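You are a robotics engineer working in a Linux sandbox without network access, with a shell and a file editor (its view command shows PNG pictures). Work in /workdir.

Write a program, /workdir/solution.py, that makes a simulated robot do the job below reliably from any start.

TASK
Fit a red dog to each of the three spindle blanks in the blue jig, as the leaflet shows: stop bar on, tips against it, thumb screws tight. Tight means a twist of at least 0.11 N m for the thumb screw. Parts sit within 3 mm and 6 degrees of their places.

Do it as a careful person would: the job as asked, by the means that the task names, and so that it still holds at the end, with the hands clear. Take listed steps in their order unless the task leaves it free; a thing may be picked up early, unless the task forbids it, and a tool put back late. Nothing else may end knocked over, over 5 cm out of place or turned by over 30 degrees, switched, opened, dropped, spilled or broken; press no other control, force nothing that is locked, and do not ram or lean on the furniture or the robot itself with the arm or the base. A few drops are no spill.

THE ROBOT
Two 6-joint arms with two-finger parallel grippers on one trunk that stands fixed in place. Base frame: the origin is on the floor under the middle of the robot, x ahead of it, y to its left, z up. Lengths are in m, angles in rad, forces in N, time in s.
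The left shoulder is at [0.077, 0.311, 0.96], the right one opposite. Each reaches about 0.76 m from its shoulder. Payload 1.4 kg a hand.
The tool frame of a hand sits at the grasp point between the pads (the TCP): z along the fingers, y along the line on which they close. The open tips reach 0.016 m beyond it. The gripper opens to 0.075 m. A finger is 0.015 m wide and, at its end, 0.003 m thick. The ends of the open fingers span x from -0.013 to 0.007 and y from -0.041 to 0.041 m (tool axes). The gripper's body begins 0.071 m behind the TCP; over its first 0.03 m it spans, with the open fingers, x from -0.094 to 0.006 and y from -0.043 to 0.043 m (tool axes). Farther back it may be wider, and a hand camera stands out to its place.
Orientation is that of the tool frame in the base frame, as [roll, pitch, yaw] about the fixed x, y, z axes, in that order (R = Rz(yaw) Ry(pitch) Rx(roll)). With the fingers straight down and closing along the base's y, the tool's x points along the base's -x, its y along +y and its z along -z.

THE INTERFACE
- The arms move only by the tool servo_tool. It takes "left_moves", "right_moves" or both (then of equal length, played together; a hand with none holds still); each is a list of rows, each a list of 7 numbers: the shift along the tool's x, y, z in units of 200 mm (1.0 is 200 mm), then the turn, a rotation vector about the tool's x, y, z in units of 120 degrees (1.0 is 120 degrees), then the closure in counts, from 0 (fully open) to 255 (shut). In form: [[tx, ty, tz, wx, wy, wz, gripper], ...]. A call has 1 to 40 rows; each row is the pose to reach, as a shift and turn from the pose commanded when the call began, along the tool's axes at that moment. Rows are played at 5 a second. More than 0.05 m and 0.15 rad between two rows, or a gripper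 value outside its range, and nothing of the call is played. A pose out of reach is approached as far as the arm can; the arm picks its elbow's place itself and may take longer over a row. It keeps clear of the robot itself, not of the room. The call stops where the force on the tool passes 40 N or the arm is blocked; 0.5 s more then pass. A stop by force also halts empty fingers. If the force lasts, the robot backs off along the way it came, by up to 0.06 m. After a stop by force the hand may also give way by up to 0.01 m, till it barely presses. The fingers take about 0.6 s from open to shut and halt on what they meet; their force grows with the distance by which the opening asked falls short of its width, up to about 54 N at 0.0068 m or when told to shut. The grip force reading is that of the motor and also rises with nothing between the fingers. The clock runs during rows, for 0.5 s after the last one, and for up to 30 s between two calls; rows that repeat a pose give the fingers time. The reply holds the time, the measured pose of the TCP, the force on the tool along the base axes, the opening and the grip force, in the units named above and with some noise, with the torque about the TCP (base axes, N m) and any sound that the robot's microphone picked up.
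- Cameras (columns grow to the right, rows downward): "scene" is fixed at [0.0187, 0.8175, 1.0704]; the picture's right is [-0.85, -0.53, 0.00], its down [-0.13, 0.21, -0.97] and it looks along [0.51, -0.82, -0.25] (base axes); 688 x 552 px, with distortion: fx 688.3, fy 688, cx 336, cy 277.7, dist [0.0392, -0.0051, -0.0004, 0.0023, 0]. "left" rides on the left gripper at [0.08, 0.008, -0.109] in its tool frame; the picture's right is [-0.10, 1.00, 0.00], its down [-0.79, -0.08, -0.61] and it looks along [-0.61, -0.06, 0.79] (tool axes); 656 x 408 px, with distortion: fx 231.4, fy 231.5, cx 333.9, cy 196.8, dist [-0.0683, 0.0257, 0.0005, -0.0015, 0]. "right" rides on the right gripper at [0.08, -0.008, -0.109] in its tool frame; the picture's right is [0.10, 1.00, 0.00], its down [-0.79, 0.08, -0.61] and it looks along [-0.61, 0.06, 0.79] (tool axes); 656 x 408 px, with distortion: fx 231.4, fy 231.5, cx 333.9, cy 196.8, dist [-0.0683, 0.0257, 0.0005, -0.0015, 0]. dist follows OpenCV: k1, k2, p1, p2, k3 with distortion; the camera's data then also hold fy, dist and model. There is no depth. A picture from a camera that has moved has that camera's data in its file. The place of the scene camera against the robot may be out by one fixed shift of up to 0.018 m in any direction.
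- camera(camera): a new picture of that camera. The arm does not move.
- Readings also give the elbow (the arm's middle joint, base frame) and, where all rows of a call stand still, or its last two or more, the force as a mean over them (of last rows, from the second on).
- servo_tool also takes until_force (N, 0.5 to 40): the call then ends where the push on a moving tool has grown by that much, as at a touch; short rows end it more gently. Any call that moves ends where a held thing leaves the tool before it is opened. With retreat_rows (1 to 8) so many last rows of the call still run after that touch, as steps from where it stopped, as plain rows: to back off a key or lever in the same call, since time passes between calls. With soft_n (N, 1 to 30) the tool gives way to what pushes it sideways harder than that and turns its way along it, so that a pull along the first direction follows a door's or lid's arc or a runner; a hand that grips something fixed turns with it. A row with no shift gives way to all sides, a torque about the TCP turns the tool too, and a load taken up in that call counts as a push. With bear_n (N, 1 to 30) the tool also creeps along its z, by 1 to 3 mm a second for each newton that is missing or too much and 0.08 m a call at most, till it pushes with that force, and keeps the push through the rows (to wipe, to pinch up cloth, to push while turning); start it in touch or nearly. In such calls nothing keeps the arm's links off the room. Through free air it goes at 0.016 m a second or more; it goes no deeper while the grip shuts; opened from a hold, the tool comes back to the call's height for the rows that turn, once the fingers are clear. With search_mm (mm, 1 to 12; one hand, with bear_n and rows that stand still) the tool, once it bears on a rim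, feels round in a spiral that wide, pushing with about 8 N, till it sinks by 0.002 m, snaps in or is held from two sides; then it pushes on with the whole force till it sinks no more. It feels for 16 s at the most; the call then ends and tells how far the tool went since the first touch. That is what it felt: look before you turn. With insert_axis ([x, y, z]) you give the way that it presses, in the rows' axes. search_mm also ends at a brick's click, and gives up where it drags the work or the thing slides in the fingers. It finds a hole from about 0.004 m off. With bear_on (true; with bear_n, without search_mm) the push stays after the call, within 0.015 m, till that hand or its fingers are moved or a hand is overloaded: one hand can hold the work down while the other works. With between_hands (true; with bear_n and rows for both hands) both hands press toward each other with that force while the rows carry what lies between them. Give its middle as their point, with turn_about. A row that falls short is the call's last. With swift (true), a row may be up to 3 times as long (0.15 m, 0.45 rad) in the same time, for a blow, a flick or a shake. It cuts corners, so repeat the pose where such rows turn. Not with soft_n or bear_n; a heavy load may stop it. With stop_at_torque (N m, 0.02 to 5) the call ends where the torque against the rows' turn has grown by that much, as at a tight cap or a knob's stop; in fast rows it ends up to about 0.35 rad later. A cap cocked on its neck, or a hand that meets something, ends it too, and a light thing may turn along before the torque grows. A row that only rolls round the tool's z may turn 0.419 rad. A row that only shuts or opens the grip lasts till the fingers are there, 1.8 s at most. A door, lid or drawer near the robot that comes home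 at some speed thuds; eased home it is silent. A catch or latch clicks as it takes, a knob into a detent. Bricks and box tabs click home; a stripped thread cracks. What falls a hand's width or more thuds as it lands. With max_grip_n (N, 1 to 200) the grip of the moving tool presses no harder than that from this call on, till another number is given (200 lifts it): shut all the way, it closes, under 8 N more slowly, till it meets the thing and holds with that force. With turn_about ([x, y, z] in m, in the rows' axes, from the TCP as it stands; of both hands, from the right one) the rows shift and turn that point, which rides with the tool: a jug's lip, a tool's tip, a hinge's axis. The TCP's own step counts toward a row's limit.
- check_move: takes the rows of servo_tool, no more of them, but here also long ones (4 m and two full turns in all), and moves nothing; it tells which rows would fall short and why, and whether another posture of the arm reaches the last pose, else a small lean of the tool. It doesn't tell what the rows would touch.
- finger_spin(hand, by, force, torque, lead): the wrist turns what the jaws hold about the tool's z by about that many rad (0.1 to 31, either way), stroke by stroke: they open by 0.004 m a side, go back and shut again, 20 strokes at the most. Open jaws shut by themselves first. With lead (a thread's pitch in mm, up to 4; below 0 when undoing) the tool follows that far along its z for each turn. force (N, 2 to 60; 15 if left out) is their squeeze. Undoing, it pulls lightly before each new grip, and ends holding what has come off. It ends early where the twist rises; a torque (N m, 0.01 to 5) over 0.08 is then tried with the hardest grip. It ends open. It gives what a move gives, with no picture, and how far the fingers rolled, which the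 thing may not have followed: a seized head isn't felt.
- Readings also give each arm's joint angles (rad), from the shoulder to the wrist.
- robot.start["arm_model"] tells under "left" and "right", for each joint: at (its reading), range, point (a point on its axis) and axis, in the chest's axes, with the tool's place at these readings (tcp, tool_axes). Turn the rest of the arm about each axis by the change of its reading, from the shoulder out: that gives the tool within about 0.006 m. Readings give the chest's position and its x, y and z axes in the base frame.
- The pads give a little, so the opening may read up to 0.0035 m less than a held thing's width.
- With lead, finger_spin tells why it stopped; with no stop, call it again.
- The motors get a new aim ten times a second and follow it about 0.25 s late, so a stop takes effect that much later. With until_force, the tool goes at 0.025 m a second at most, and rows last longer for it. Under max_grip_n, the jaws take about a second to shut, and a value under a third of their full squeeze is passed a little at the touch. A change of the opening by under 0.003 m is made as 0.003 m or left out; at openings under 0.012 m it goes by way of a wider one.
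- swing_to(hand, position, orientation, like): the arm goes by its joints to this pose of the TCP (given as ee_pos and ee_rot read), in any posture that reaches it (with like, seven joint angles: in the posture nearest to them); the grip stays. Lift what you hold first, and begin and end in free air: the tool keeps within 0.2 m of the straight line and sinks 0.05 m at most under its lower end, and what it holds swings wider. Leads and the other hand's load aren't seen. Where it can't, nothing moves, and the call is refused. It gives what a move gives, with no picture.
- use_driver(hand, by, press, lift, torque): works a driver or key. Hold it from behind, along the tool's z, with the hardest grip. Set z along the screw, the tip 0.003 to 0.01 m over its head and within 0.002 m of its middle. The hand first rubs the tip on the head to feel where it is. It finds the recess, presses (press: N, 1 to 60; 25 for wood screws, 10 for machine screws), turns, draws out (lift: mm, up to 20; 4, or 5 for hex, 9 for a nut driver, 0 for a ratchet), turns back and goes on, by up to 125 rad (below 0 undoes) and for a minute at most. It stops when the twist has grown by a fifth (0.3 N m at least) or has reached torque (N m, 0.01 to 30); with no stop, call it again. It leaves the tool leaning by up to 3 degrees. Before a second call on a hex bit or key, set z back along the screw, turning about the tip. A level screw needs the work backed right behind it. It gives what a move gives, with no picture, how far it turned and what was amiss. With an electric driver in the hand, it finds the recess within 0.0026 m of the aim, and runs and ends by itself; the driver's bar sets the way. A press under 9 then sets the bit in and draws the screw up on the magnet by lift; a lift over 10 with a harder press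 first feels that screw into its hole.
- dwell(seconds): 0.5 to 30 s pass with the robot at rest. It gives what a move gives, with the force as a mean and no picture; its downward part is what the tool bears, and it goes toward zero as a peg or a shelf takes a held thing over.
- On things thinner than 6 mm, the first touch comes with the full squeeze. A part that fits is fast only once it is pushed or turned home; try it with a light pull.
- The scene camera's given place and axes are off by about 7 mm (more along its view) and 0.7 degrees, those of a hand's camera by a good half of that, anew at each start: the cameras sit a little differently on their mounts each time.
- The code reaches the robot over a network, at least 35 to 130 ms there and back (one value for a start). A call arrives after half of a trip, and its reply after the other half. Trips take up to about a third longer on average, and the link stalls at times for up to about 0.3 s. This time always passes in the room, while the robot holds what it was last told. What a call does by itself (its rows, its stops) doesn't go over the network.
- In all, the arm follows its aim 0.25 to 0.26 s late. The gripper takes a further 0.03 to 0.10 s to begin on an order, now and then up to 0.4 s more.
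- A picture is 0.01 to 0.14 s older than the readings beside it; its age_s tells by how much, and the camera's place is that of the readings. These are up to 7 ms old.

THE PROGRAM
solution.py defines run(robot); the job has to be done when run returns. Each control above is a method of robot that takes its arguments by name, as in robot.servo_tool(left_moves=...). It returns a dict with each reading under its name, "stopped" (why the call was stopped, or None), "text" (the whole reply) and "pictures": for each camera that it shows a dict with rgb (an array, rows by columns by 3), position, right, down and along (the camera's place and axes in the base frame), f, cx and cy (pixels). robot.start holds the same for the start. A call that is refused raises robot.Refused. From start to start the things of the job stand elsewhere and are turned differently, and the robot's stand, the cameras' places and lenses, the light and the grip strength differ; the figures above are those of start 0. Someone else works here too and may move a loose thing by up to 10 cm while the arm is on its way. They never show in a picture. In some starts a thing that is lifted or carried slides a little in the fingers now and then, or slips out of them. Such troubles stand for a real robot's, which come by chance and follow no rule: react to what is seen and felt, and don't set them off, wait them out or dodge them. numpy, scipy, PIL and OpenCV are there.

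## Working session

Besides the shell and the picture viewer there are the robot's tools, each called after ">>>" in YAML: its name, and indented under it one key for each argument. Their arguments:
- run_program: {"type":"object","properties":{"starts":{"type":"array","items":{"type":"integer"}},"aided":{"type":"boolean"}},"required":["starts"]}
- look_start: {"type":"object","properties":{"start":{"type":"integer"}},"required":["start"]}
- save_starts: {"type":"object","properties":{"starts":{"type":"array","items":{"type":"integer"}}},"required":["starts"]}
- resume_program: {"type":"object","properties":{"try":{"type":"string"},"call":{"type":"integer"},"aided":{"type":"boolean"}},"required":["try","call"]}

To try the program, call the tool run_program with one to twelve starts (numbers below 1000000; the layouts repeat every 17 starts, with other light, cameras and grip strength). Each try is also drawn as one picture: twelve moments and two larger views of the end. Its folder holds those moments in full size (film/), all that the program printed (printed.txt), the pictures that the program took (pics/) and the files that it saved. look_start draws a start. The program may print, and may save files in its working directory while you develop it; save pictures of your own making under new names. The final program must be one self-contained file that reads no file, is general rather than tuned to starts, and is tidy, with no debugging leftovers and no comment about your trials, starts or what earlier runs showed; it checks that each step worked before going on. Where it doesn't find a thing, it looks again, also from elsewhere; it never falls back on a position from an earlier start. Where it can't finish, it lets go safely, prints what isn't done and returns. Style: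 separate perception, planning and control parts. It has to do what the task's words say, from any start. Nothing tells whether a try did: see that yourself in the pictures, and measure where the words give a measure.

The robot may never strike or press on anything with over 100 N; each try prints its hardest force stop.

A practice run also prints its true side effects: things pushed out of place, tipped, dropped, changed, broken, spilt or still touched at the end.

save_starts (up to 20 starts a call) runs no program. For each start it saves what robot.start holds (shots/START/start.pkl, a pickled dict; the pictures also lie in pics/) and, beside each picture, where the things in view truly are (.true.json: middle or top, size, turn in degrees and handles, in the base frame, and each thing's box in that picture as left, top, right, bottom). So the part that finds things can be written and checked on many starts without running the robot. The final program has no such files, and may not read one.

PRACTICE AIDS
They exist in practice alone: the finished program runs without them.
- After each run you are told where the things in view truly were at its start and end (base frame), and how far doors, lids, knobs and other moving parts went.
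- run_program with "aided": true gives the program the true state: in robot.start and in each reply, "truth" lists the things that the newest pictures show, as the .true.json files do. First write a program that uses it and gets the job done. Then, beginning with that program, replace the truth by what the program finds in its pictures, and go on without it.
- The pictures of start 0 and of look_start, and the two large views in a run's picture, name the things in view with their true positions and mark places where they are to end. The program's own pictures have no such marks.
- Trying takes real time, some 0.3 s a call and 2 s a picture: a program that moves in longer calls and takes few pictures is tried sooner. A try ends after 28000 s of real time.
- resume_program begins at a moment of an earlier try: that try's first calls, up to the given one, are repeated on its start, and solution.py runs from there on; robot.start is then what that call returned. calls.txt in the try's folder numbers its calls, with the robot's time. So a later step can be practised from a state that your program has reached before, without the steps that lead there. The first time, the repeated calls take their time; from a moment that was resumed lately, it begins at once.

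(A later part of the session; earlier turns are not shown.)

```bash
cd /workdir; cat src/30_vision.py src/35_calibration.py
```

```text
# ======================================================================================
# Perception: pictures and outlines
# ======================================================================================

def stiffness(turns, shifts):
    """The weight matrix of a belief in a pose, from its standard deviations."""
    return np.diag(1 / np.r_[np.broadcast_to(turns, 3), np.broadcast_to(shifts, 3)] ** 2)


FREE = stiffness(20 * DEG, 15 * MM)
FIXED = stiffness(0.001 * DEG, 0.001 * MM)
EDGE_NOISE = 1.0
SECTORS = 8
UNTOLD = 0.375


def disc(radius):
    return cv2.getStructuringElement(cv2.MORPH_ELLIPSE, (2 * radius + 1,) * 2)


def colour_mask(image, name):
    red, green, blue = np.moveaxis(cv2.GaussianBlur(image, (0, 0), 0.7) + 2, -1, 0)
    top = np.maximum(np.maximum(red, green), blue)
    low = np.minimum(np.minimum(red, green), blue)
    yellow = (np.minimum(red, green) - blue > 0.45 * top) & (red > 0.95 * green) & (top > 25)
    scarlet = (red > 1.75 * green) & (red > 1.75 * blue) & (top > 25)
    grey = top - low < 0.25 * top
    return {'yellow': yellow, 'red': scarlet,
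            'blue': (blue > 1.45 * red) & (blue > 1.12 * green) & (top > 25),
            'wood': (red > 1.08 * green) & (red > 1.3 * blue) & (top > 25) & ~yellow & ~scarlet,
            'white': grey & (top > 70), 'steel': (top - low < 0.18 * top) & (top > 45)}[name]


class Shot:
    """One picture of a hand camera, with the belief in where that camera was."""

    def __init__(self, picture, side, readings, gap, bystanders):
        self.side, self.readings, self.gap, self.bystanders = side, readings, gap, bystanders
        self.rgb = np.asarray(picture['rgb'], np.uint8)
        self.lens = np.array([[picture['f'], 0, picture['cx']],
                              [0, picture.get('fy', picture['f']), picture['cy']], [0, 0, 1.0]])
        self.distortion = np.array(picture.get('dist', np.zeros(5)), float)
        self.pose, self.weight = np.eye(4), FIXED
        self.covered = np.zeros(self.rgb.shape[:2], bool)

    @property
    def eye(self):
        return self.pose[:3, 3]

    @functools.lru_cache(3)
    def image(self):
        return self.rgb.astype(np.float32)

    @functools.lru_cache(60)
    def colour(self, name):
        return colour_mask(self.image(), name)

    def pixels(self, points, pose=None):
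        """Pixels of base frame points; far outside the picture for those behind the lens."""
        pose = self.pose if pose is None else pose
        local = (points - pose[:3, 3]) @ pose[:3, :3]
        depth = np.maximum(local[..., 2], 1e-3)
        x, y = np.clip(local[..., 0] / depth, -2.5, 2.5), np.clip(local[..., 1] / depth, -2.5, 2.5)
        k1, k2, p1, p2, k3 = self.distortion
        r2 = x * x + y * y
        gain = 1 + r2 * (k1 + r2 * (k2 + r2 * k3))
        bent = np.stack([x * gain + 2 * p1 * x * y + p2 * (r2 + 2 * x * x),
                         y * gain + p1 * (r2 + 2 * y * y) + 2 * p2 * x * y], -1)
        return np.where(local[..., 2:] > 0.015, bent * np.diag(self.lens)[:2] + self.lens[:2, 2], -1e4)

    def ray(self, pixel):
        flat = cv2.undistortPoints(np.array([[pixel]], float), self.lens, self.distortion).ravel()
        return unit(self.pose[:3, :3] @ np.r_[flat, 1])

    def cells(self, pixels):
        """Row and column of each pixel, and whether it is in the open part of the picture."""
        height, width = self.covered.shape
        column = np.clip(np.rint(pixels[..., 0]), 0, width - 1).astype(int)
        row = np.clip(np.rint(pixels[..., 1]), 0, height - 1).astype(int)
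        inside = (column > 2) & (column < width - 3) & (row > 2) & (row < height - 3)
        return row, column, inside & ~self.covered[row, column]

    def silhouette(self, things, swell, colours=None):
        """The pixels that some things, or their solids of some colours, take up; a few pixels wider."""
        mask = np.zeros(self.covered.shape, np.uint8)
        for thing in things:
            points, owners = SKINS[thing.kind]
            for owner, colour in enumerate(thing.shape.colours):
                if colours is None or colour in colours:
                    pixels = self.pixels(carry(thing.pose, points[owners == owner]))
                    pixels = pixels[np.abs(pixels).max(1) < 900].round().astype(np.int32)
                    if len(pixels) > 2:
                        cv2.fillConvexPoly(mask, cv2.convexHull(pixels), 1)
        return cv2.dilate(mask, disc(swell)) > 0

    def traces(self, colour, scenery):
        """1 where a colour shows that the scenery does not explain, 0 where it does not show."""
        shown = self.colour(colour).astype(np.uint8)
        explained = self.silhouette(scenery, 4, [colour]) | self.silhouette(scenery, 12, ['white'])
        if colour == 'steel':
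            shown = cv2.dilate(shown, disc(1))
            explained |= cv2.erode(self.silhouette([WORKTOP], 0).astype(np.uint8), disc(8)) == 0
            explained |= self.silhouette([thing for thing in scenery if thing.kind == 'jig'], 4, [None])
        untold = self.covered | self.silhouette(self.bystanders, 4) | explained & (shown > 0)
        return np.where(untold, np.float32(UNTOLD), shown)

    def sample(self, values, points):
        """A map's values where some points appear."""
        row, column, inside = self.cells(self.pixels(points))
        return np.where(inside, values[row, column], UNTOLD)

    @functools.lru_cache(9)
    def edge_maps(self, slack):
        """For each sector of directions: is there an edge that way within some pixels?"""
        smooth = cv2.GaussianBlur(self.image(), (0, 0), 0.8)
        du, dv = cv2.Sobel(smooth, -1, 1, 0) / 8, cv2.Sobel(smooth, -1, 0, 1) / 8
        slopes = [norm(du * np.float32(np.cos(a)) + dv * np.float32(np.sin(a)), axis=2)
                  for a in np.arange(SECTORS) * np.pi / SECTORS]
        maps = []
        for k, slope in enumerate(slopes):
            sharp = np.maximum(slope - slopes[k - SECTORS // 2] - 0.5, 0)
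            near = cv2.dilate(sharp / (sharp + 4), disc(slack))
            maps.append((255 * cv2.GaussianBlur(near, (0, 0), 0.5 + slack / 2)).astype(np.uint8))
        return np.array(maps)

    def find_edges(self, pixels, normals, reach, shiny, knurled):
        """The offset along each normal to the likeliest edge, and that edge's clarity.

        shiny is 1 or -1 where a steel rod lies that way along the normal. Its highlights pass
        for edges, so only hue counts in a wide search and wherever it gets brighter inward.
        On a knurled flank the grooves do, so changes of shade count for little.
        """
        steps = np.arange(-reach - 1.5, reach + 1.51, 0.5)
        tangents = normals @ [[0, -1], [1, 0]]
        profile = 0
        for aside in (-1, 0, 1):
            spots = (pixels + aside * tangents)[:, None] + steps[:, None] * normals[:, None]
            profile = profile + cv2.remap(self.image(), spots.astype(np.float32), None,
                                          cv2.INTER_CUBIC, borderMode=cv2.BORDER_REPLICATE) / 3
        change = profile[:, 3:] - profile[:, :-3]
        brighter = change.mean(2, keepdims=True)
        glare = brighter * shiny[:, None, None] > 0 if reach < 3 else shiny.any()
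        change = np.where(glare, 1.8 * change - 1.75 * brighter, change)
        hue = unit(profile[knurled, 3:] + profile[knurled, :-3])
        shading = hue * np.sum(change[knurled] * hue, axis=2, keepdims=True)
        change[knurled] = 1.8 * change[knurled] - 1.75 * shading
        slope = norm(change, axis=2) / 1.5
        middles = (steps[4:-1] + steps[1:-4]) / 2
        before, here, after = slope[:, :-2], slope[:, 1:-1], slope[:, 2:]
        offsets = middles + 0.25 * (before - after) / np.minimum(before - 2 * here + after, -1e-6)
        merit = ((here >= before) & (here > after) & (here > 2)) * here / (here + 12)
        merit = merit * np.exp(-0.5 * (middles / (0.8 * reach)) ** 2)
        best = np.arange(len(pixels)), merit.argmax(1)
        found = merit[best] > 0
        return np.where(found, offsets[best], 0), found * here[best] ** 2 / (here[best] ** 2 + 64)


def unhidden(eye, points, things, owner=None):
    """Which points, of an owner or of none, can be seen from an eye past some things."""
    seen = np.ones(len(points), bool)
    for thing in ([owner] if owner else []) + things:
        rays = points[seen] - eye
        to_middle = thing.middle - eye
        along = np.clip(rays @ to_middle / (np.sum(rays ** 2, axis=1) + 1e-12), 0, 1)
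        if (norm(along[:, None] * rays - to_middle, axis=1) < thing.shape.size).any():
            back = inv(thing.pose)
            swell = 0.7 * MM if 'finger' in thing.kind and thing is not owner else -0.15 * MM
            seen[seen] = ~thing.shape.hides(carry(back, eye), carry(back, points[seen]), swell)
    return seen


def outline(shot, view, thing, blockers, crop=True):
    """A thing's visible edge points from a camera pose, with their pixels, normals and numbers."""
    eye = view[:3, 3]
    points = carry(thing.pose, thing.shape.edge_points(carry(inv(thing.pose), eye)))
    pixels = shot.pixels(points, view)
    chosen = np.nonzero(shot.cells(pixels)[2] if crop else pixels[:, 0] > -1e3)[0]
    chosen = chosen[unhidden(eye, points[chosen], blockers, thing)]
    ahead = points[chosen] + 1e-4 * thing.shape.directions[chosen] @ thing.pose[:3, :3].T
    normals = unit(shot.pixels(ahead, view) - pixels[chosen]) @ [[0, 1], [-1, 0]]
    return points[chosen], pixels[chosen], normals, chosen


def uncrowded(pixels, normals, strokes):
    """Which edge points have no other edge running close beside them."""
    clear = np.ones(len(pixels), bool)
    if len(pixels):
        pairs = cKDTree(pixels).query_pairs(4.0, output_type='ndarray')
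        a, b = np.r_[pairs, pairs[:, ::-1]].T
        step = pixels[b] - pixels[a]
        beside = np.abs(np.sum(step * normals[a], axis=1))
        parallel = np.abs(np.sum(normals[a] * normals[b], axis=1)) > 0.8
        clear[a[(strokes[a] != strokes[b]) & parallel & (beside > 0.3) & (beside < 2.2)
                & (np.sum(step ** 2, axis=1) - beside ** 2 < 4)]] = False
    return clear


@dataclass
class Fit:
    """Poses and weights of the shots and then the things, and how well each thing matched."""
    poses: list
    weights: list
    match: np.ndarray
    support: np.ndarray


def align(shots, things, weights, scenery=(), reaches=(5, 3, 2, 2), shot_weights=None):
    """Moves the cameras and the things, against the weights of their present poses, until the
    things' outlines lie on the edges in the pictures. The scenery only blocks the view."""
    beliefs = [body.pose for body in list(shots) + list(things)]
    poses = list(beliefs)
    size = 6 * len(poses)
    prior = np.zeros((size, size))
    for k, weight in enumerate(list(shot_weights or [s.weight for s in shots]) + list(weights)):
        prior[6 * k:6 * k + 6, 6 * k:6 * k + 6] = weight
    for reach in reaches:
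        placed = [thing.at(pose) for thing, pose in zip(things, poses[len(shots):])]
        blocks = []
        for (s, shot), (t, thing) in itertools.product(enumerate(shots), enumerate(placed)):
            blockers = placed[:t] + placed[t + 1:] + list(scenery) + shot.bystanders
            points, pixels, normals, chosen = outline(shot, poses[s], thing, blockers)
            if reach < 3:
                kept = uncrowded(pixels, normals, thing.shape.numbers[chosen])
                points, pixels, normals, chosen = points[kept], pixels[kept], normals[kept], chosen[kept]
            shiny = -np.sign(thing.shape.radii[chosen]) * (thing.kind == 'blank')
            knurled = (np.abs(thing.shape.radii[chosen]) > 0.01) & (thing.kind == 'screw')
            if len(points) < 3:
                continue
            slope = np.stack([np.sum((shot.pixels(points + 1e-5 * axis, poses[s]) - pixels)
                                     * normals, axis=1) / 1e-5 for axis in (X, Y, Z)], 1)
            effect = np.c_[-np.cross(points - poses[s][:3, 3], slope), -slope,
                           np.cross(points - thing.pose[:3, 3], slope), slope]
            first = 6 * (len(shots) + t)
            blocks.append((t, np.r_[6 * s:6 * s + 6, first:first + 6], effect,
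                           *shot.find_edges(pixels, normals, reach, shiny, knurled)))
        pull = prior @ np.concatenate([twist_between(*pair) for pair in zip(poses, beliefs)])
        step = np.zeros(size)
        for width in reach / np.array([1, 2, 3, 4]):
            total, push = prior.copy(), pull.copy()
            for _, columns, effect, offsets, clarity in blocks:
                trust = clarity / (1 + ((offsets - effect @ step[columns]) / width) ** 2) ** 2
                weighted = effect.T * trust / EDGE_NOISE ** 2
                total[np.ix_(columns, columns)] += weighted @ effect
                push[columns] += weighted @ offsets
            step = np.linalg.solve(total, push)
        poses = [nudge(pose, twist) for pose, twist in zip(poses, step.reshape(-1, 6))]
    hits, support = np.zeros(len(things)), np.zeros(len(things))
    for t, columns, effect, offsets, clarity in blocks:
        hits[t] += np.sum((np.abs(offsets - effect @ step[columns]) < 0.8) & (clarity > 0.1))
        support[t] += len(offsets)
    spread = inv(total)
    return Fit(poses, [inv(spread[k:k + 6, k:k + 6]) for k in range(0, size, 6)],
               hits / np.maximum(support, 1), support)


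def painted_points(shot, thing, blockers):
    """Visible points of a thing's coloured faces, by colour."""
    points, owners = SKINS[thing.kind]
    points = carry(thing.pose, points)
    colours = np.array(thing.shape.colours)[owners]
    seen = unhidden(shot.eye, points, blockers, thing)
    return {name: points[seen & (colours == name)] for name in set(thing.shape.colours) - {None}}


def colour_match(shots, thing, scenery):
    """For each of a thing's colours, the share of its visible surface that has that colour."""
    counts = {}
    for shot in shots:
        for name, points in painted_points(shot, thing, scenery + shot.bystanders).items():
            row, column, inside = shot.cells(shot.pixels(points))
            near = cv2.dilate(shot.colour(name).astype(np.uint8), np.ones((3, 3)))
            counts[name] = counts.get(name, 0) + np.array([near[row, column][inside].sum(), inside.sum()])
    return {name: (hits + 1) / (count + 3) for name, (hits, count) in counts.items()}


def rate_guesses(shots, thing, offsets, scenery, slack):
    """How well a thing matches the pictures when it is shifted by each of some offsets."""
    edge_sum, edge_count, colour_sum, colour_count = np.zeros((4, len(offsets)))
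    for shot in shots:
        blockers = scenery + shot.bystanders
        points, _, normals, _ = outline(shot, shot.pose, thing, blockers, crop=False)
        thin = slice(None, None, len(points) // 150 + 1)
        sector = np.rint(heading(normals[thin]) / np.pi * SECTORS).astype(int) % SECTORS
        row, column, inside = shot.cells(shot.pixels(points[thin] + offsets[:, None]))
        edge_sum += np.sum(shot.edge_maps(slack)[sector, row, column] * inside, axis=1) / 255
        edge_count += inside.sum(1)
        for name, points in painted_points(shot, thing, blockers).items():
            thin = slice(None, None, len(points) // 80 + 1)
            row, column, inside = shot.cells(shot.pixels(points[thin] + offsets[:, None]))
            colour_sum += np.sum(shot.colour(name)[row, column] & inside, axis=1)
            colour_count += inside.sum(1)
    return edge_sum / (edge_count + 15) + 0.6 * colour_sum / (colour_count + 8)
# ======================================================================================
# Perception: where the hands and their cameras truly are
# ======================================================================================

def picture_pose(picture):
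    """The camera pose that the motors' readings give."""
    axes = np.array([picture['right'], picture['down'], picture['along']], float).T
    pose = shift(picture['position'])
    pose[:3, :3] = Rotation.from_matrix(axes).as_matrix()
    return pose


def read_pose(reply, side):
    pose = shift(reply[side + '_ee_pos'])
    pose[:3, :3] = Rotation.from_euler('xyz', reply[side + '_ee_rot']).as_matrix()
    return pose


ROUGH_CAMERA = stiffness(3 * DEG, 12 * MM)
CAMERA_SCATTER = stiffness(0.3 * DEG, 1.2 * MM)
USUAL_TORQUES = np.array([0, 9, 5, 0, 0, 0])
USUAL_SAG = np.array([0, 1, 0.3, 7, 7, 1]) / 1000
SAG_SPREAD = np.array([0.1, 1, 2, 6, 10, 10]) / 1000
TRUNK_SPREAD = np.array([0.5 * DEG, 0.8 * DEG, 3 * MM])


class Calibration:
    """How one arm's true joints differ from its readings, and the true seat of its camera."""

    def __init__(self, side, given_mount):
        self.side, self.given_mount = side, given_mount
        self.ideal = self.chain = Chain(side)
        self.mount = self.finger_mount = given_mount
        self.mount_weight = stiffness(0.5 * DEG, 6 * MM)
        self.sag, self.sightings = USUAL_SAG, []

    def errors(self, joints):
        """What has to be added to the readings in a posture, or in many."""
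        return self.chain.offsets + self.sag * (self.ideal.weight_torques(joints) - USUAL_TORQUES)

    def place(self, shot):
        """Sets a shot's camera pose by the arm's readings, and marks what the hand covers."""
        tool = self.chain.tool(shot.readings + self.errors(shot.readings))
        shot.pose = tool @ self.mount
        shot.weight = CAMERA_SCATTER if len(self.sightings) > 2 else ROUGH_CAMERA
        shot.covered = shot.silhouette(
            hand_things(shot.pose @ inv(self.finger_mount), shot.gap)[:3], 2)

    def fit_mount(self, shots):
        """Finds the camera's seat from the edges of the fingers; tells how well they matched."""
        best = None
        for offset in grid((-5, 0, 5), (-5, 0, 5), (-8, 0, 8)) * MM:
            mount, weight, match = self.given_mount @ shift(offset), self.mount_weight, 0
            for shot in shots:
                shot.pose, shot.covered = mount, np.zeros_like(shot.covered)
                fingers = hand_things(np.eye(4), shot.gap)[:2]
                fit = align([shot], fingers, [FIXED] * 2, shot_weights=[weight])
                mount, weight, match = fit.poses[0], fit.weights[0], match + fit.match.mean()
            if best is None or match > best[0]:
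                best = match, mount, weight
        match, self.finger_mount, self.mount_weight = best
        self.mount = self.finger_mount
        return match / len(shots)


@dataclass
class Sighting:
    """A thing that lies on the table as a camera saw it, and the weight of that view."""
    readings: np.ndarray
    mark: Thing
    seen: np.ndarray
    weight: np.ndarray


def root(*weights):
    """What scales a twist to standard deviations, under several independent errors."""
    return np.linalg.cholesky(inv(sum(inv(weight) for weight in weights))).T


def calibrate(calibrations):
    """Fits trunk, sag, joint offsets, camera seats and the sighted things to all sightings."""
    marks = list({id(s.mark): s.mark for c in calibrations for s in c.sightings}.values())
    starts = [mark.pose for mark in marks]
    roots = [np.array([root(s.weight, CAMERA_SCATTER) for s in c.sightings]) for c in calibrations]
    seats = [inv(root(c.mount_weight, stiffness(0.1 * DEG, 0.3 * MM))) for c in calibrations]

    def adopt(values):
        trunk, sag, arms, places = np.split(values, [3, 9, 33])
        roll, pitch, rise = trunk * TRUNK_SPREAD
        for c, own, seat in zip(calibrations, arms.reshape(2, 12), seats):
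            c.chain = Chain(c.side, shift(rise * Z) @ turn([roll, pitch, 0]), own[:6] * 2.5 * DEG)
            c.sag = USUAL_SAG + sag * SAG_SPREAD
            c.mount = nudge(c.finger_mount, seat @ own[6:])
        for mark, start, (yaw, x, y) in zip(marks, starts, 0.1 * places.reshape(-1, 3)):
            mark.pose = nudge(start, np.r_[0, 0, yaw, x, y, 0])

    def residuals(values):
        adopt(values)
        rows = [values]
        for c, own_roots in zip(calibrations, roots):
            if c.sightings:
                readings = np.array([s.readings for s in c.sightings])
                views = c.chain.tool(readings + c.errors(readings)) @ c.mount
                seen = np.array([s.mark.pose @ inv(s.seen) for s in c.sightings])
                rows.append((own_roots @ twist_between(seen, views)[..., None]).ravel())
        return np.concatenate(rows)

    values = np.zeros(33 + 3 * len(marks))
    for k in range(10):
        misfit = residuals(values)
        if k % 4 == 0:
            slopes = np.array([residuals(values + 1e-4 * e) - misfit for e in np.eye(len(values))]) / 1e-4
        trust = 1 / np.hypot(1, misfit / 2 * (k > 1))
        values = values - np.linalg.solve(slopes * trust @ slopes.T, slopes * trust @ misfit)
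    adopt(values)
```

```bash
cd /workdir; cat src/40_scene.py
```

```text
# ======================================================================================
# Perception: the things on the table
# ======================================================================================

@dataclass(eq=False)
class Kind:
    """What to expect of a kind of thing: number, colour, the ways in which it usually lies,
    and the least area of its colour and quality of its fit."""
    count: int
    colour: str
    attitudes: tuple = (np.eye(4),)
    period: float = 360 * DEG
    area: float = 0.0
    least: float = 0.45


@dataclass
class Measure:
    """A part's pose by some pictures, the quality of that fit and the edge points behind it."""
    pose: np.ndarray
    quality: float
    support: float

    @property
    def merit(self):
        return self.quality * self.support / (self.support + 30)


FITTINGS = {'jig': Kind(1, 'blue', area=0.004), 'leaflet': Kind(1, 'white', area=0.01),
            'dog board': Kind(1, 'wood', area=0.006), 'blank board': Kind(1, 'wood', area=0.006)}
PARTS = {'bar': Kind(1, 'yellow', (np.eye(4), turn(Y, 90 * DEG)), 180 * DEG, 4e-4, 0.68),
         'dog': Kind(3, 'red', (np.eye(4), turn(Y, 90 * DEG), turn(X, DOG_ON_EDGE)), 360 * DEG, 8e-5, 0.52),
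         'screw': Kind(3, 'yellow', tuple(turn(Y, np.array([0, 45, 70, 93, 180]) * DEG)),
                       360 * DEG, 8e-5),
         'blank': Kind(3, 'steel', (turn(Y, 90 * DEG),), 360 * DEG, 3e-4, 0.58)}
BOARDS, LONG, ROUND = ('dog board', 'blank board'), ('bar', 'blank'), ('blank', 'screw')
CLEAR = 0.78
SETTLED = stiffness(np.array([0.02, 0.02, 0.3]) * DEG, np.array([1, 1, 0.02]) * MM)
STRAYING_CAMERA = stiffness(0.6 * DEG, 3 * MM)
ON_TABLE = stiffness(np.array([0.02, 0.02, 10]) * DEG, np.array([15, 15, 0.02]) * MM)


def on_level(shot, pixel, height):
    ray = shot.ray(pixel)
    return shot.eye + ray * (height - shot.eye[2]) / min(ray[2], -1e-3)


def in_work_area(point):
    return bool(np.all((point > WORKTOP.shape.low)[:2] & (point < WORKTOP.shape.high)[:2]))


def best_few(guesses, count, distance, angle):
    """The best rated of (rating, pose) pairs, leaving out those that are nearly alike."""
    kept = []
    for _, pose in sorted(guesses, key=lambda guess: -guess[0]):
        twists = [twist_between(pose, other) for other in kept]
        if all(norm(t[:3]) > angle or norm(t[3:]) > distance for t in twists):
            kept.append(pose)
            if len(kept) == count:
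                break
    return kept


def try_poses(shots, kind, poses, offsets, scenery, slack):
    """Rates each pose at the best of some offsets."""
    guesses = []
    for pose in poses:
        ratings = rate_guesses(shots, Thing(kind, pose), offsets, scenery, slack)
        guesses.append((ratings.max(), shift(offsets[ratings.argmax()]) @ pose))
    return guesses


def likeliest(fits, expected):
    """The best of some fits of a part; one that lies off the expected pose has to match better."""
    def merit(fit):
        jump = twist_between(expected, fit.poses[-1])
        doubt = min(15 * norm(jump[3:]) + 0.4 * norm(jump[:3]), 0.16)
        return fit.match[0] * fit.support[0] / (fit.support[0] + 6) - doubt

    return max(fits, key=merit)


def free_notches(things):
    """The poses of blanks in those notches of their board in which none is known to lie."""
    places = [board.pose @ shift(np.array([0, y, RACK_HEIGHT]) * MM) @ turn(Y, 90 * DEG)
              for board in things if board.kind == 'blank board' for y in RACK_Y]
    return [place for place in places
            if all(norm(thing.middle - place[:3, 3]) > 0.03 for thing in things if thing.kind == 'blank')]


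class Scene:
    """All that is known to be on the table; a held part is not among it."""

    def __init__(self):
        self.things = []

    def all(self, *kinds):
        return [thing for thing in self.things if thing.kind in kinds]

    def one(self, kind):
        return next(iter(self.all(kind)), None)

    def loose(self, kind):
        return [part for part in self.all(kind) if not part.seated]

    def others(self, *things):
        return [thing for thing in self.things if thing not in things]

    def blobs(self, shot, kind, height):
        """Area and middle pixel of the patches of a kind's colour that nothing known explains."""
        mask = (shot.traces(kind.colour, self.things) == 1).astype(np.uint8)
        mask = cv2.morphologyEx(mask, cv2.MORPH_CLOSE, np.ones((3, 3)))
        _, _, boxes, middles = cv2.connectedComponentsWithStats(mask)
        found = []
        for count, pixel in zip(boxes[1:, cv2.CC_STAT_AREA], middles[1:]):
            if count > 25:
                point = on_level(shot, pixel, height)
                depth = (point - shot.eye) @ shot.pose[:3, 2]
                near = kind in FITTINGS.values() or norm(point - shot.eye) < 0.48
                if near and in_work_area(point) and count * (depth / shot.lens[0, 0]) ** 2 > kind.area:
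                    found.append((count, pixel))
        return found

    def close_in(self, shot, name, pose, scenery):
        """Fits the jig, a board or the leaflet to one picture, from within a centimetre."""
        near = np.arange(-12, 13, 2) * MM
        _, pose = max(try_poses([shot], name, pose @ turn(Z, np.arange(-6, 7, 2) * DEG),
                                grid(near, near, [0]), scenery, 2), key=lambda guess: guess[0])
        fit = align([shot], [Thing(name, pose)], [ON_TABLE], scenery, (8, 6, 4, 3, 2, 2),
                    [10 * ROUGH_CAMERA])
        enough = fit.support[0] / (fit.support[0] + 0.05 * len(SHAPES[name].points))
        seen = inv(fit.poses[0]) @ fit.poses[1]
        colours = colour_match([shot], Thing(name, shot.pose @ seen), scenery)
        return fit.match[0] * enough * min(1.0, 0.5 + min(colours.values())), pose, seen

    def find_fittings(self, names, shot):
        """Looks for the jig, or for the boards, in each near patch of their colour."""
        height, wide = TABLE_TOP + 0.02, np.arange(-90, 91, 9) * MM
        for _, pixel in sorted(self.blobs(shot, FITTINGS[names[0]], height),
                               key=lambda blob: -blob[0])[:3]:
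            anchor = np.r_[on_level(shot, pixel, height)[:2], TABLE_TOP]
            if all(self.one(name) for name in names) or norm(anchor - shot.eye) > 0.5:
                continue
            rated = []
            for name in names:
                looks = 'full ' + name if name in BOARDS else name
                poses = (shift(anchor) @ turn(Z, np.arange(0, 360, 8) * DEG)
                         @ shift(-SHAPES[name].middle * [1, 1, 0]))
                coarse = try_poses([shot], looks, poses, grid(wide, wide, [0]), self.things, 5)
                poses = best_few(coarse, 5, 1.0, 20 * DEG)
                rated += [(*self.close_in(shot, looks, pose, self.things)[:2], name)
                          for pose in poses + [pose @ turn(Z, np.pi) for pose in poses[:2]]]
            rated.sort(key=lambda entry: -entry[0])
            quality, pose, name = rated[0]
            runner_up = max(rival for rival, other, kind in rated
                            if kind != name or other[:3, 0] @ pose[:3, 0] < 0.9)
            self.note('fitting', name, quality, [(round(runner_up,2),)])
            if quality > max(0.62, runner_up + 0.06) and not self.one(name):
                self.things.append(Thing(name, pose))

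    def find_leaflet(self, shots):
        """Looks for the white sheet that stands behind the work."""
        behind = grid((0.75, 0.85), np.arange(-0.4, 0.41, 0.1), TABLE_TOP + np.array([0, 0.1, 0.2]))
        views = sorted(shots, key=lambda shot: -shot.cells(shot.pixels(behind))[2].sum())[:9]
        poses = shift([0.75, 0, TABLE_TOP]) @ turn(Z, np.arange(-35, 36, 5) * DEG)
        offsets = grid(np.arange(-150, 151, 8), np.arange(-400, 401, 12), [0]) * MM
        guesses = try_poses(views, 'leaflet', poses, offsets, self.things, 5)
        fits = [align(views, [Thing('leaflet', pose)], [ON_TABLE], self.things, (12, 9, 7, 5, 4, 3))
                for pose in best_few(guesses, 4, 0.03, 2 * DEG)]
        fit = max(fits, key=lambda fit: fit.match[0])
        self.note('leaflet', fit.match, fit.support, len(views))
        if fit.match[0] > 0.55:
            self.things.append(Thing('leaflet', fit.poses[-1]))

    def note(self, *a):
        pass

    def sight(self, shot, fitting, spread):
        """A fitting's pose as one picture shows it, for the calibration; None if unclear."""
        scenery = self.others(fitting)
        wide = np.linspace(-spread, spread, 2 * round(spread / 0.006) + 1)
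        guesses = try_poses([shot], fitting.kind, fitting.pose @ turn(Z, np.array([-5, 0, 5]) * DEG),
                            grid(wide, wide, [0]), scenery, 4)
        quality, _, seen = max((self.close_in(shot, fitting.kind, pose, scenery)
                                for pose in best_few(guesses, 2, 0.012, 1)), key=lambda e: e[0])
        self.note('sight', shot.side, fitting.kind, round(quality, 2))
        if quality < 0.58:
            return None
        fit = align([shot], [fitting.at(shot.pose @ seen)], [FIXED], (), (3, 2), [ROUGH_CAMERA])
        return Sighting(shot.readings, fitting, inv(fit.poses[0]) @ shot.pose @ seen, fit.weights[0])

    def register(self, shots):
        """Corrects the camera poses by the jig and the boards, and forgets a board that has gone."""
        marks = self.all('jig', 'dog board', 'blank board')
        fit = align(shots, marks, [FIXED if m.kind == 'jig' else SETTLED for m in marks],
                    self.others(*marks))
        gone = [mark for mark, match, support in zip(marks, fit.match, fit.support)
                if mark.kind != 'jig' and match < 0.35 and support > 0.4 * len(mark.shape.points)]
        if gone:
            self.things = self.others(*gone)
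            for shot in shots:
                self.find_fittings(BOARDS, shot)
            return
        for shot, pose, weight in zip(shots, fit.poses, fit.weights):
            shot.pose, shot.weight = pose, weight
        for mark, pose, match in zip(marks, fit.poses[len(shots):], fit.match):
            if mark.kind in BOARDS and match > 0.6:
                mark.pose = pose

    def measure(self, shots, part, weight=FREE, reaches=(5, 3, 2, 2)):
        """Fits a part, and rates the fit by its edges, its colour and how the part would rest."""
        scenery, colour = self.others(part), PARTS[part.kind].colour
        fit = align(shots, [part], [weight], scenery, reaches)
        part = part.at(fit.poses[-1])
        traces = np.concatenate([shot.sample(cv2.dilate(shot.traces(colour, scenery), np.ones((3, 3))),
                                             painted_points(shot, part, scenery + shot.bystanders)[colour])
                                 for shot in shots] + [[UNTOLD] * 10])
        share = np.average(traces, weights=np.where(traces == UNTOLD, 0.25, 1))
        quality = fit.match[0] * min(1.0, share / 0.75)
        skin, in_hole = skin_of([part]), part.kind not in LONG and part.pose[2, 2] > 0.9
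        sunk = -distances(skin, [FURNITURE] + ([] if in_hole else self.all(*FITTINGS)), 0.0).min()
        afloat = distances(skin, scenery + [FURNITURE], 0.02).min()
        quality *= np.interp(max(sunk, afloat / 2) / MM, (2.5, 7), (1, 0.6))
        return Measure(part.pose, quality, fit.support[0])

    def shows(self, shot, part):
        return len(outline(shot, shot.pose, part, self.others(part))[0]) > 50

    def locate(self, shot, scenery=()):
        """Corrects a camera's pose by the jig, what is seated on it and the boards."""
        marks = self.all('jig', *BOARDS) + [part for part in self.all('bar', 'dog', 'blank') if part.seated]
        scenery, start = self.others(*marks) + list(scenery), shot.pose
        weights = [SETTLED if mark.kind in BOARDS else FIXED for mark in marks]

        def fit_from(pose):
            shot.pose = pose
            fit = align([shot], marks, weights, scenery, (6, 4, 3, 2, 2), [STRAYING_CAMERA])
            jump = norm((fit.poses[0] - start)[:3, 3])
            return fit.match @ fit.support / (fit.support.sum() + 25) - 10 * jump, fit

        fits = [fit_from(start)]
        if fits[0][0] < 0.7 and fits[0][1].support.sum() > 80:
            offsets = grid(*[np.arange(-10, 11, 2) * MM] * 3)
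            ratings = sum(rate_guesses([shot], mark, offsets, self.others(mark), 2) for mark in marks[:3])
            fits += map(fit_from, best_few(zip(ratings, shift(-offsets) @ start), 3, 0.005, 1))
        match, fit = max(fits, key=lambda entry: entry[0])
        self.note('locate', shot.side, [m for m, _ in fits], fit.support, twist_between(start, fit.poses[0]))
        shot.pose, shot.weight = (fit.poses[0], fit.weights[0]) if match > 0.5 else (start, STRAYING_CAMERA)

    def track(self, shots, part, weight, others=()):
        """Fits a part from where it is expected, else from the best of some other poses."""
        scenery = self.others(part)
        fits = [align(shots, [part], [weight], scenery, (3, 3, 2, 2))]
        if fits[0].match[0] < 0.85:
            near = np.arange(-6, 7, 1.5) * MM
            slides = np.array([-48, -36, -24, -12, 12, 24, 36, 48] if part.kind in LONG else []) * MM
            poses = [part.pose, *others, *shift(np.outer(slides, part.lengthwise)) @ part.pose]
            guesses = try_poses(shots, part.kind, poses, grid(near, near, near), scenery, 1)
            fits += [align(shots, [part.at(pose)], [weight], scenery, (3, 3, 2, 2))
                     for pose in best_few(guesses, 4, 0.002, 3 * DEG)]
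        fit = likeliest(fits, part.pose)
        self.note('track', part.kind, [(f.match[0].round(2), f.support[0]) for f in fits], twist_between(part.pose, fit.poses[-1]))
        if fit.match[0] < 0.5 or fit.support[0] < 20:
            return False
        part.pose = fit.poses[-1]
        for shot, pose in zip(shots, fit.poses):
            shot.pose = pose
        return True

    def gauge_along(self, shots, part, pose, distances):
        """Moves a part to the likeliest of some distances along a pose's z, and gives that."""
        for shot in shots:
            self.locate(shot)
        ratings = rate_guesses(shots, part.at(pose), np.outer(distances, pose[:3, 2]), self.others(part), 1)
        part.pose = pose @ shift(distances[ratings.argmax()] * Z)
        return distances[ratings.argmax()]

    def spot(self, shot, pixel, shots, colour):
        """The point on a pixel's ray that has a colour in all pictures that show it."""
        points = np.array([on_level(shot, pixel, TABLE_TOP + h) for h in np.arange(4, 110, 2) * MM])
        free = np.min([t.shape.distances(carry(inv(t.pose), points), 0.05)
                       for t in self.all(*FITTINGS) + [FURNITURE]], axis=0)
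        votes = np.where(unhidden(shot.eye, points, self.all(*FITTINGS)) & (free > 2 * MM), 0, -9.0)
        votes -= np.abs(free - 11 * MM) / 0.05
        for other in shots:
            row, column, inside = other.cells(other.pixels(points))
            density = cv2.GaussianBlur(other.colour(colour).astype(np.float32), (0, 0), 4)
            seen = inside & unhidden(other.eye, points, self.all(*FITTINGS))
            votes += np.where(seen, density[row, column], 0.3)
        return points[votes.argmax()]

    def resting_guesses(self, name, anchor, shots):
        """Poses near a point in the attitudes in which a kind of part usually lies."""
        kind, guesses = PARTS[name], []
        near, wide = np.arange(-4, 5, 2) * MM, np.arange(-8, 9, 2) * MM
        for attitude in kind.attitudes:
            upright_screw = name == 'screw' and abs(attitude[2, 2]) > 0.99
            yaws = np.arange(0, 1e-3 if upright_screw else kind.period, (6 if name in LONG else 15) * DEG)
            for pose in shift(anchor) @ turn(Z, yaws) @ attitude:
                slides = np.arange(-48, 49, 4) * MM if name in LONG else np.arange(-12, 13, 4) * MM
                offsets = slides[:, None, None] * Thing(name, pose).lengthwise + grid(near, near, near[::2])
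                offsets = grid(wide, wide, wide[1:-1]) if name == 'screw' else offsets.reshape(-1, 3)
                guesses += try_poses(shots, name, [pose], offsets, self.things, 3 if name in LONG else 1)
        return best_few(guesses, 5, 0.01, 25 * DEG)

    def tumbled_guesses(self, name, anchor, shots):
        """Poses of any attitude near a point, bred to cover the traces of a part in all pictures."""
        random, shape, colour = np.random.default_rng(0), SHAPES[name], PARTS[name].colour
        points, owners = SKINS[name]
        points = random.choice(points[np.array(shape.colours)[owners] == colour], 32)
        maps = [cv2.GaussianBlur(shot.traces(colour, self.things), (0, 0), 1) for shot in shots]

        def cover(spots):
            above = spots[..., 2] > TABLE_TOP - 3 * MM
            return above * sum(shot.sample(traces, spots) for shot, traces in zip(shots, maps))

        def fittest(broods, count):
            ratings = np.array([cover(carry_all(brood, points)).mean(1) for brood in broods])
            best = np.arange(len(broods))[:, None], np.argsort(-ratings)[:, :count]
            return ratings[best].ravel(), broods[best].reshape(-1, 4, 4)

        seeds = anchor + random.uniform(-1, 1, (100000, 3)) * np.minimum(shape.size + 0.01, (1, 1, 0.05))
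        seeds = seeds[np.argsort(-cover(seeds))[:3000]]
        seeds = seeds[np.argsort(distances(seeds, self.things, 0.0) < -MM, kind='stable')[:400]]
        spins = Rotation.from_quat(random.normal(size=(40000, 4))).as_rotvec().reshape(10, 4000, 3)
        ratings, poses = fittest(shift(random.choice(seeds, (10, 4000))) @ turn(spins)
                                 @ shift(-random.choice(points, (10, 4000))), 12)
        strides = np.clip((shape.high - shape.low) / 0.03, 1, 3)
        for spread in np.array([6, 5, 4, 3, 2, 1.5, 1]) * MM:
            steps, spins = random.normal(size=(2, len(poses), 50, 3)) * np.linspace(0, spread, 50)[:, None]
            ratings, poses = fittest(poses[:, None] @ shift(steps * strides) @ turn(spins / shape.size), 1)
        if name in ROUND:
            axes = poses[:, :3, 2]
            poses = shift(poses[:, :3, 3]) @ turn(Z, heading(axes)) @ turn(Y, angle_between(axes, Z))
        return best_few(zip(ratings, poses), 12, 0.008, 20 * DEG)

    def varied_guesses(self, name, pose, shots):
        """The likeliest poses among some that are a little turned from a pose, or end for end."""
        near = np.array([-2, 0, 2]) * MM
        steps = np.array([-1, 0, 1]) * min(0.005 / SHAPES[name].size, 14 * DEG)
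        turns = turn(grid(steps, steps, [0] if name in ROUND else steps * 2))
        if name == 'blank':
            turns = np.r_[turns, turn(X, [np.pi])]
        slides = np.arange(-12, 13, 3 if name in LONG else 24) * MM * (name in LONG)
        offsets = slides[:, None, None] * Thing(name, pose).lengthwise + grid(near, near, near)
        return best_few(try_poses(shots, name, pose @ turns, offsets.reshape(-1, 3), self.things, 1),
                        4, 0.002, 2 * DEG)

    def best_fit(self, name, poses, shots, rivals=()):
        fits = [self.measure(shots, Thing(name, pose), reaches=(7, 5, 3, 2, 2)) for pose in poses]
        return max([*rivals, *fits], key=lambda fit: fit.merit)

    def recognise(self, name, anchor, shots, expected=()):
        """The best fit of a part near a point; ever wider guesses are tried while it is unclear."""
        fit = self.best_fit(name, [*expected, *self.resting_guesses(name, anchor, shots)], shots)
        if fit.quality < CLEAR and name != 'screw':
            fit = self.best_fit(name, self.tumbled_guesses(name, anchor, shots), shots, [fit])
        for _ in range(3):
            if 0.3 < fit.quality < CLEAR:
                last, fit = fit, self.best_fit(name, self.varied_guesses(name, fit.pose, shots), shots, [fit])
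                if fit.merit < last.merit + 0.01:
                    break
        return fit

    def adopt(self, name, fit):
        """Takes a part in if its fit is good enough, and gives it."""
        self.note('adopt', name, fit.quality, fit.support, pstr(fit.pose))
        if fit.quality < PARTS[name].least or fit.support < 50 or not in_work_area(fit.pose[:3, 3]):
            return None
        self.things.append(Thing(name, fit.pose))
        return self.things[-1]

    def find_parts(self, name, shots, wanted):
        """Looks for parts of a kind until the scene has the wanted number."""
        kind, tried = PARTS[name], []
        for _ in range(6):
            if len(self.all(name)) >= wanted:
                return
            blobs = sorted(((count, shot, pixel) for shot in shots
                            for count, pixel in self.blobs(shot, kind, TABLE_TOP + 0.02)),
                           key=lambda blob: -blob[0])
            anchors = (self.spot(shot, pixel, shots, kind.colour) for _, shot, pixel in blobs)
            anchor = next((a for a in anchors if all(norm(a - b) > 0.012 for b in tried)), None)
            if anchor is None:
                return
            tried.append(anchor)
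            self.adopt(name, self.recognise(name, anchor, self.best_views(anchor, shots)))

    def best_views(self, point, shots, count=3):
        """The nearest shots that show a point."""
        showing = [shot for shot in shots if shot.cells(shot.pixels(point))[2]
                   and unhidden(shot.eye, point[None] + 5 * MM * Z, self.all(*FITTINGS))[0]]
        return sorted(showing or shots, key=lambda shot: norm(shot.eye - point))[:count]

    def find_racked_blanks(self, shots, wanted):
        for place in free_notches(self.things):
            if len(self.all('blank')) < wanted:
                views = self.best_views(place[:3, 3], shots)
                slides = np.arange(-30, 31, 2)[:, None] * MM * place[:3, 2]
                guesses = try_poses(views, 'blank', [place, place @ turn(X, np.pi)], slides,
                                    self.things, 1)
                self.adopt('blank', self.best_fit('blank', [pose for _, pose in guesses], views))

    def update(self, shots, wanted):
        """Brings the scene up to date with new pictures; wanted tells the parts not in a hand."""
        self.register(shots)
        for part in self.all(*PARTS):
            views = [shot for shot in shots if norm(shot.eye - part.middle) < 0.32]
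            if views and not part.seated:
                fit = self.measure(views, part)
                if fit.support > 80 and fit.quality < 0.35:
                    self.things.remove(part)
                elif fit.support > 80 and fit.quality > 0.5 and len(views) > 1:
                    part.pose = fit.pose
        self.find_racked_blanks(shots, wanted['blank'])
        for name in PARTS:
            self.find_parts(name, shots, wanted[name])
```

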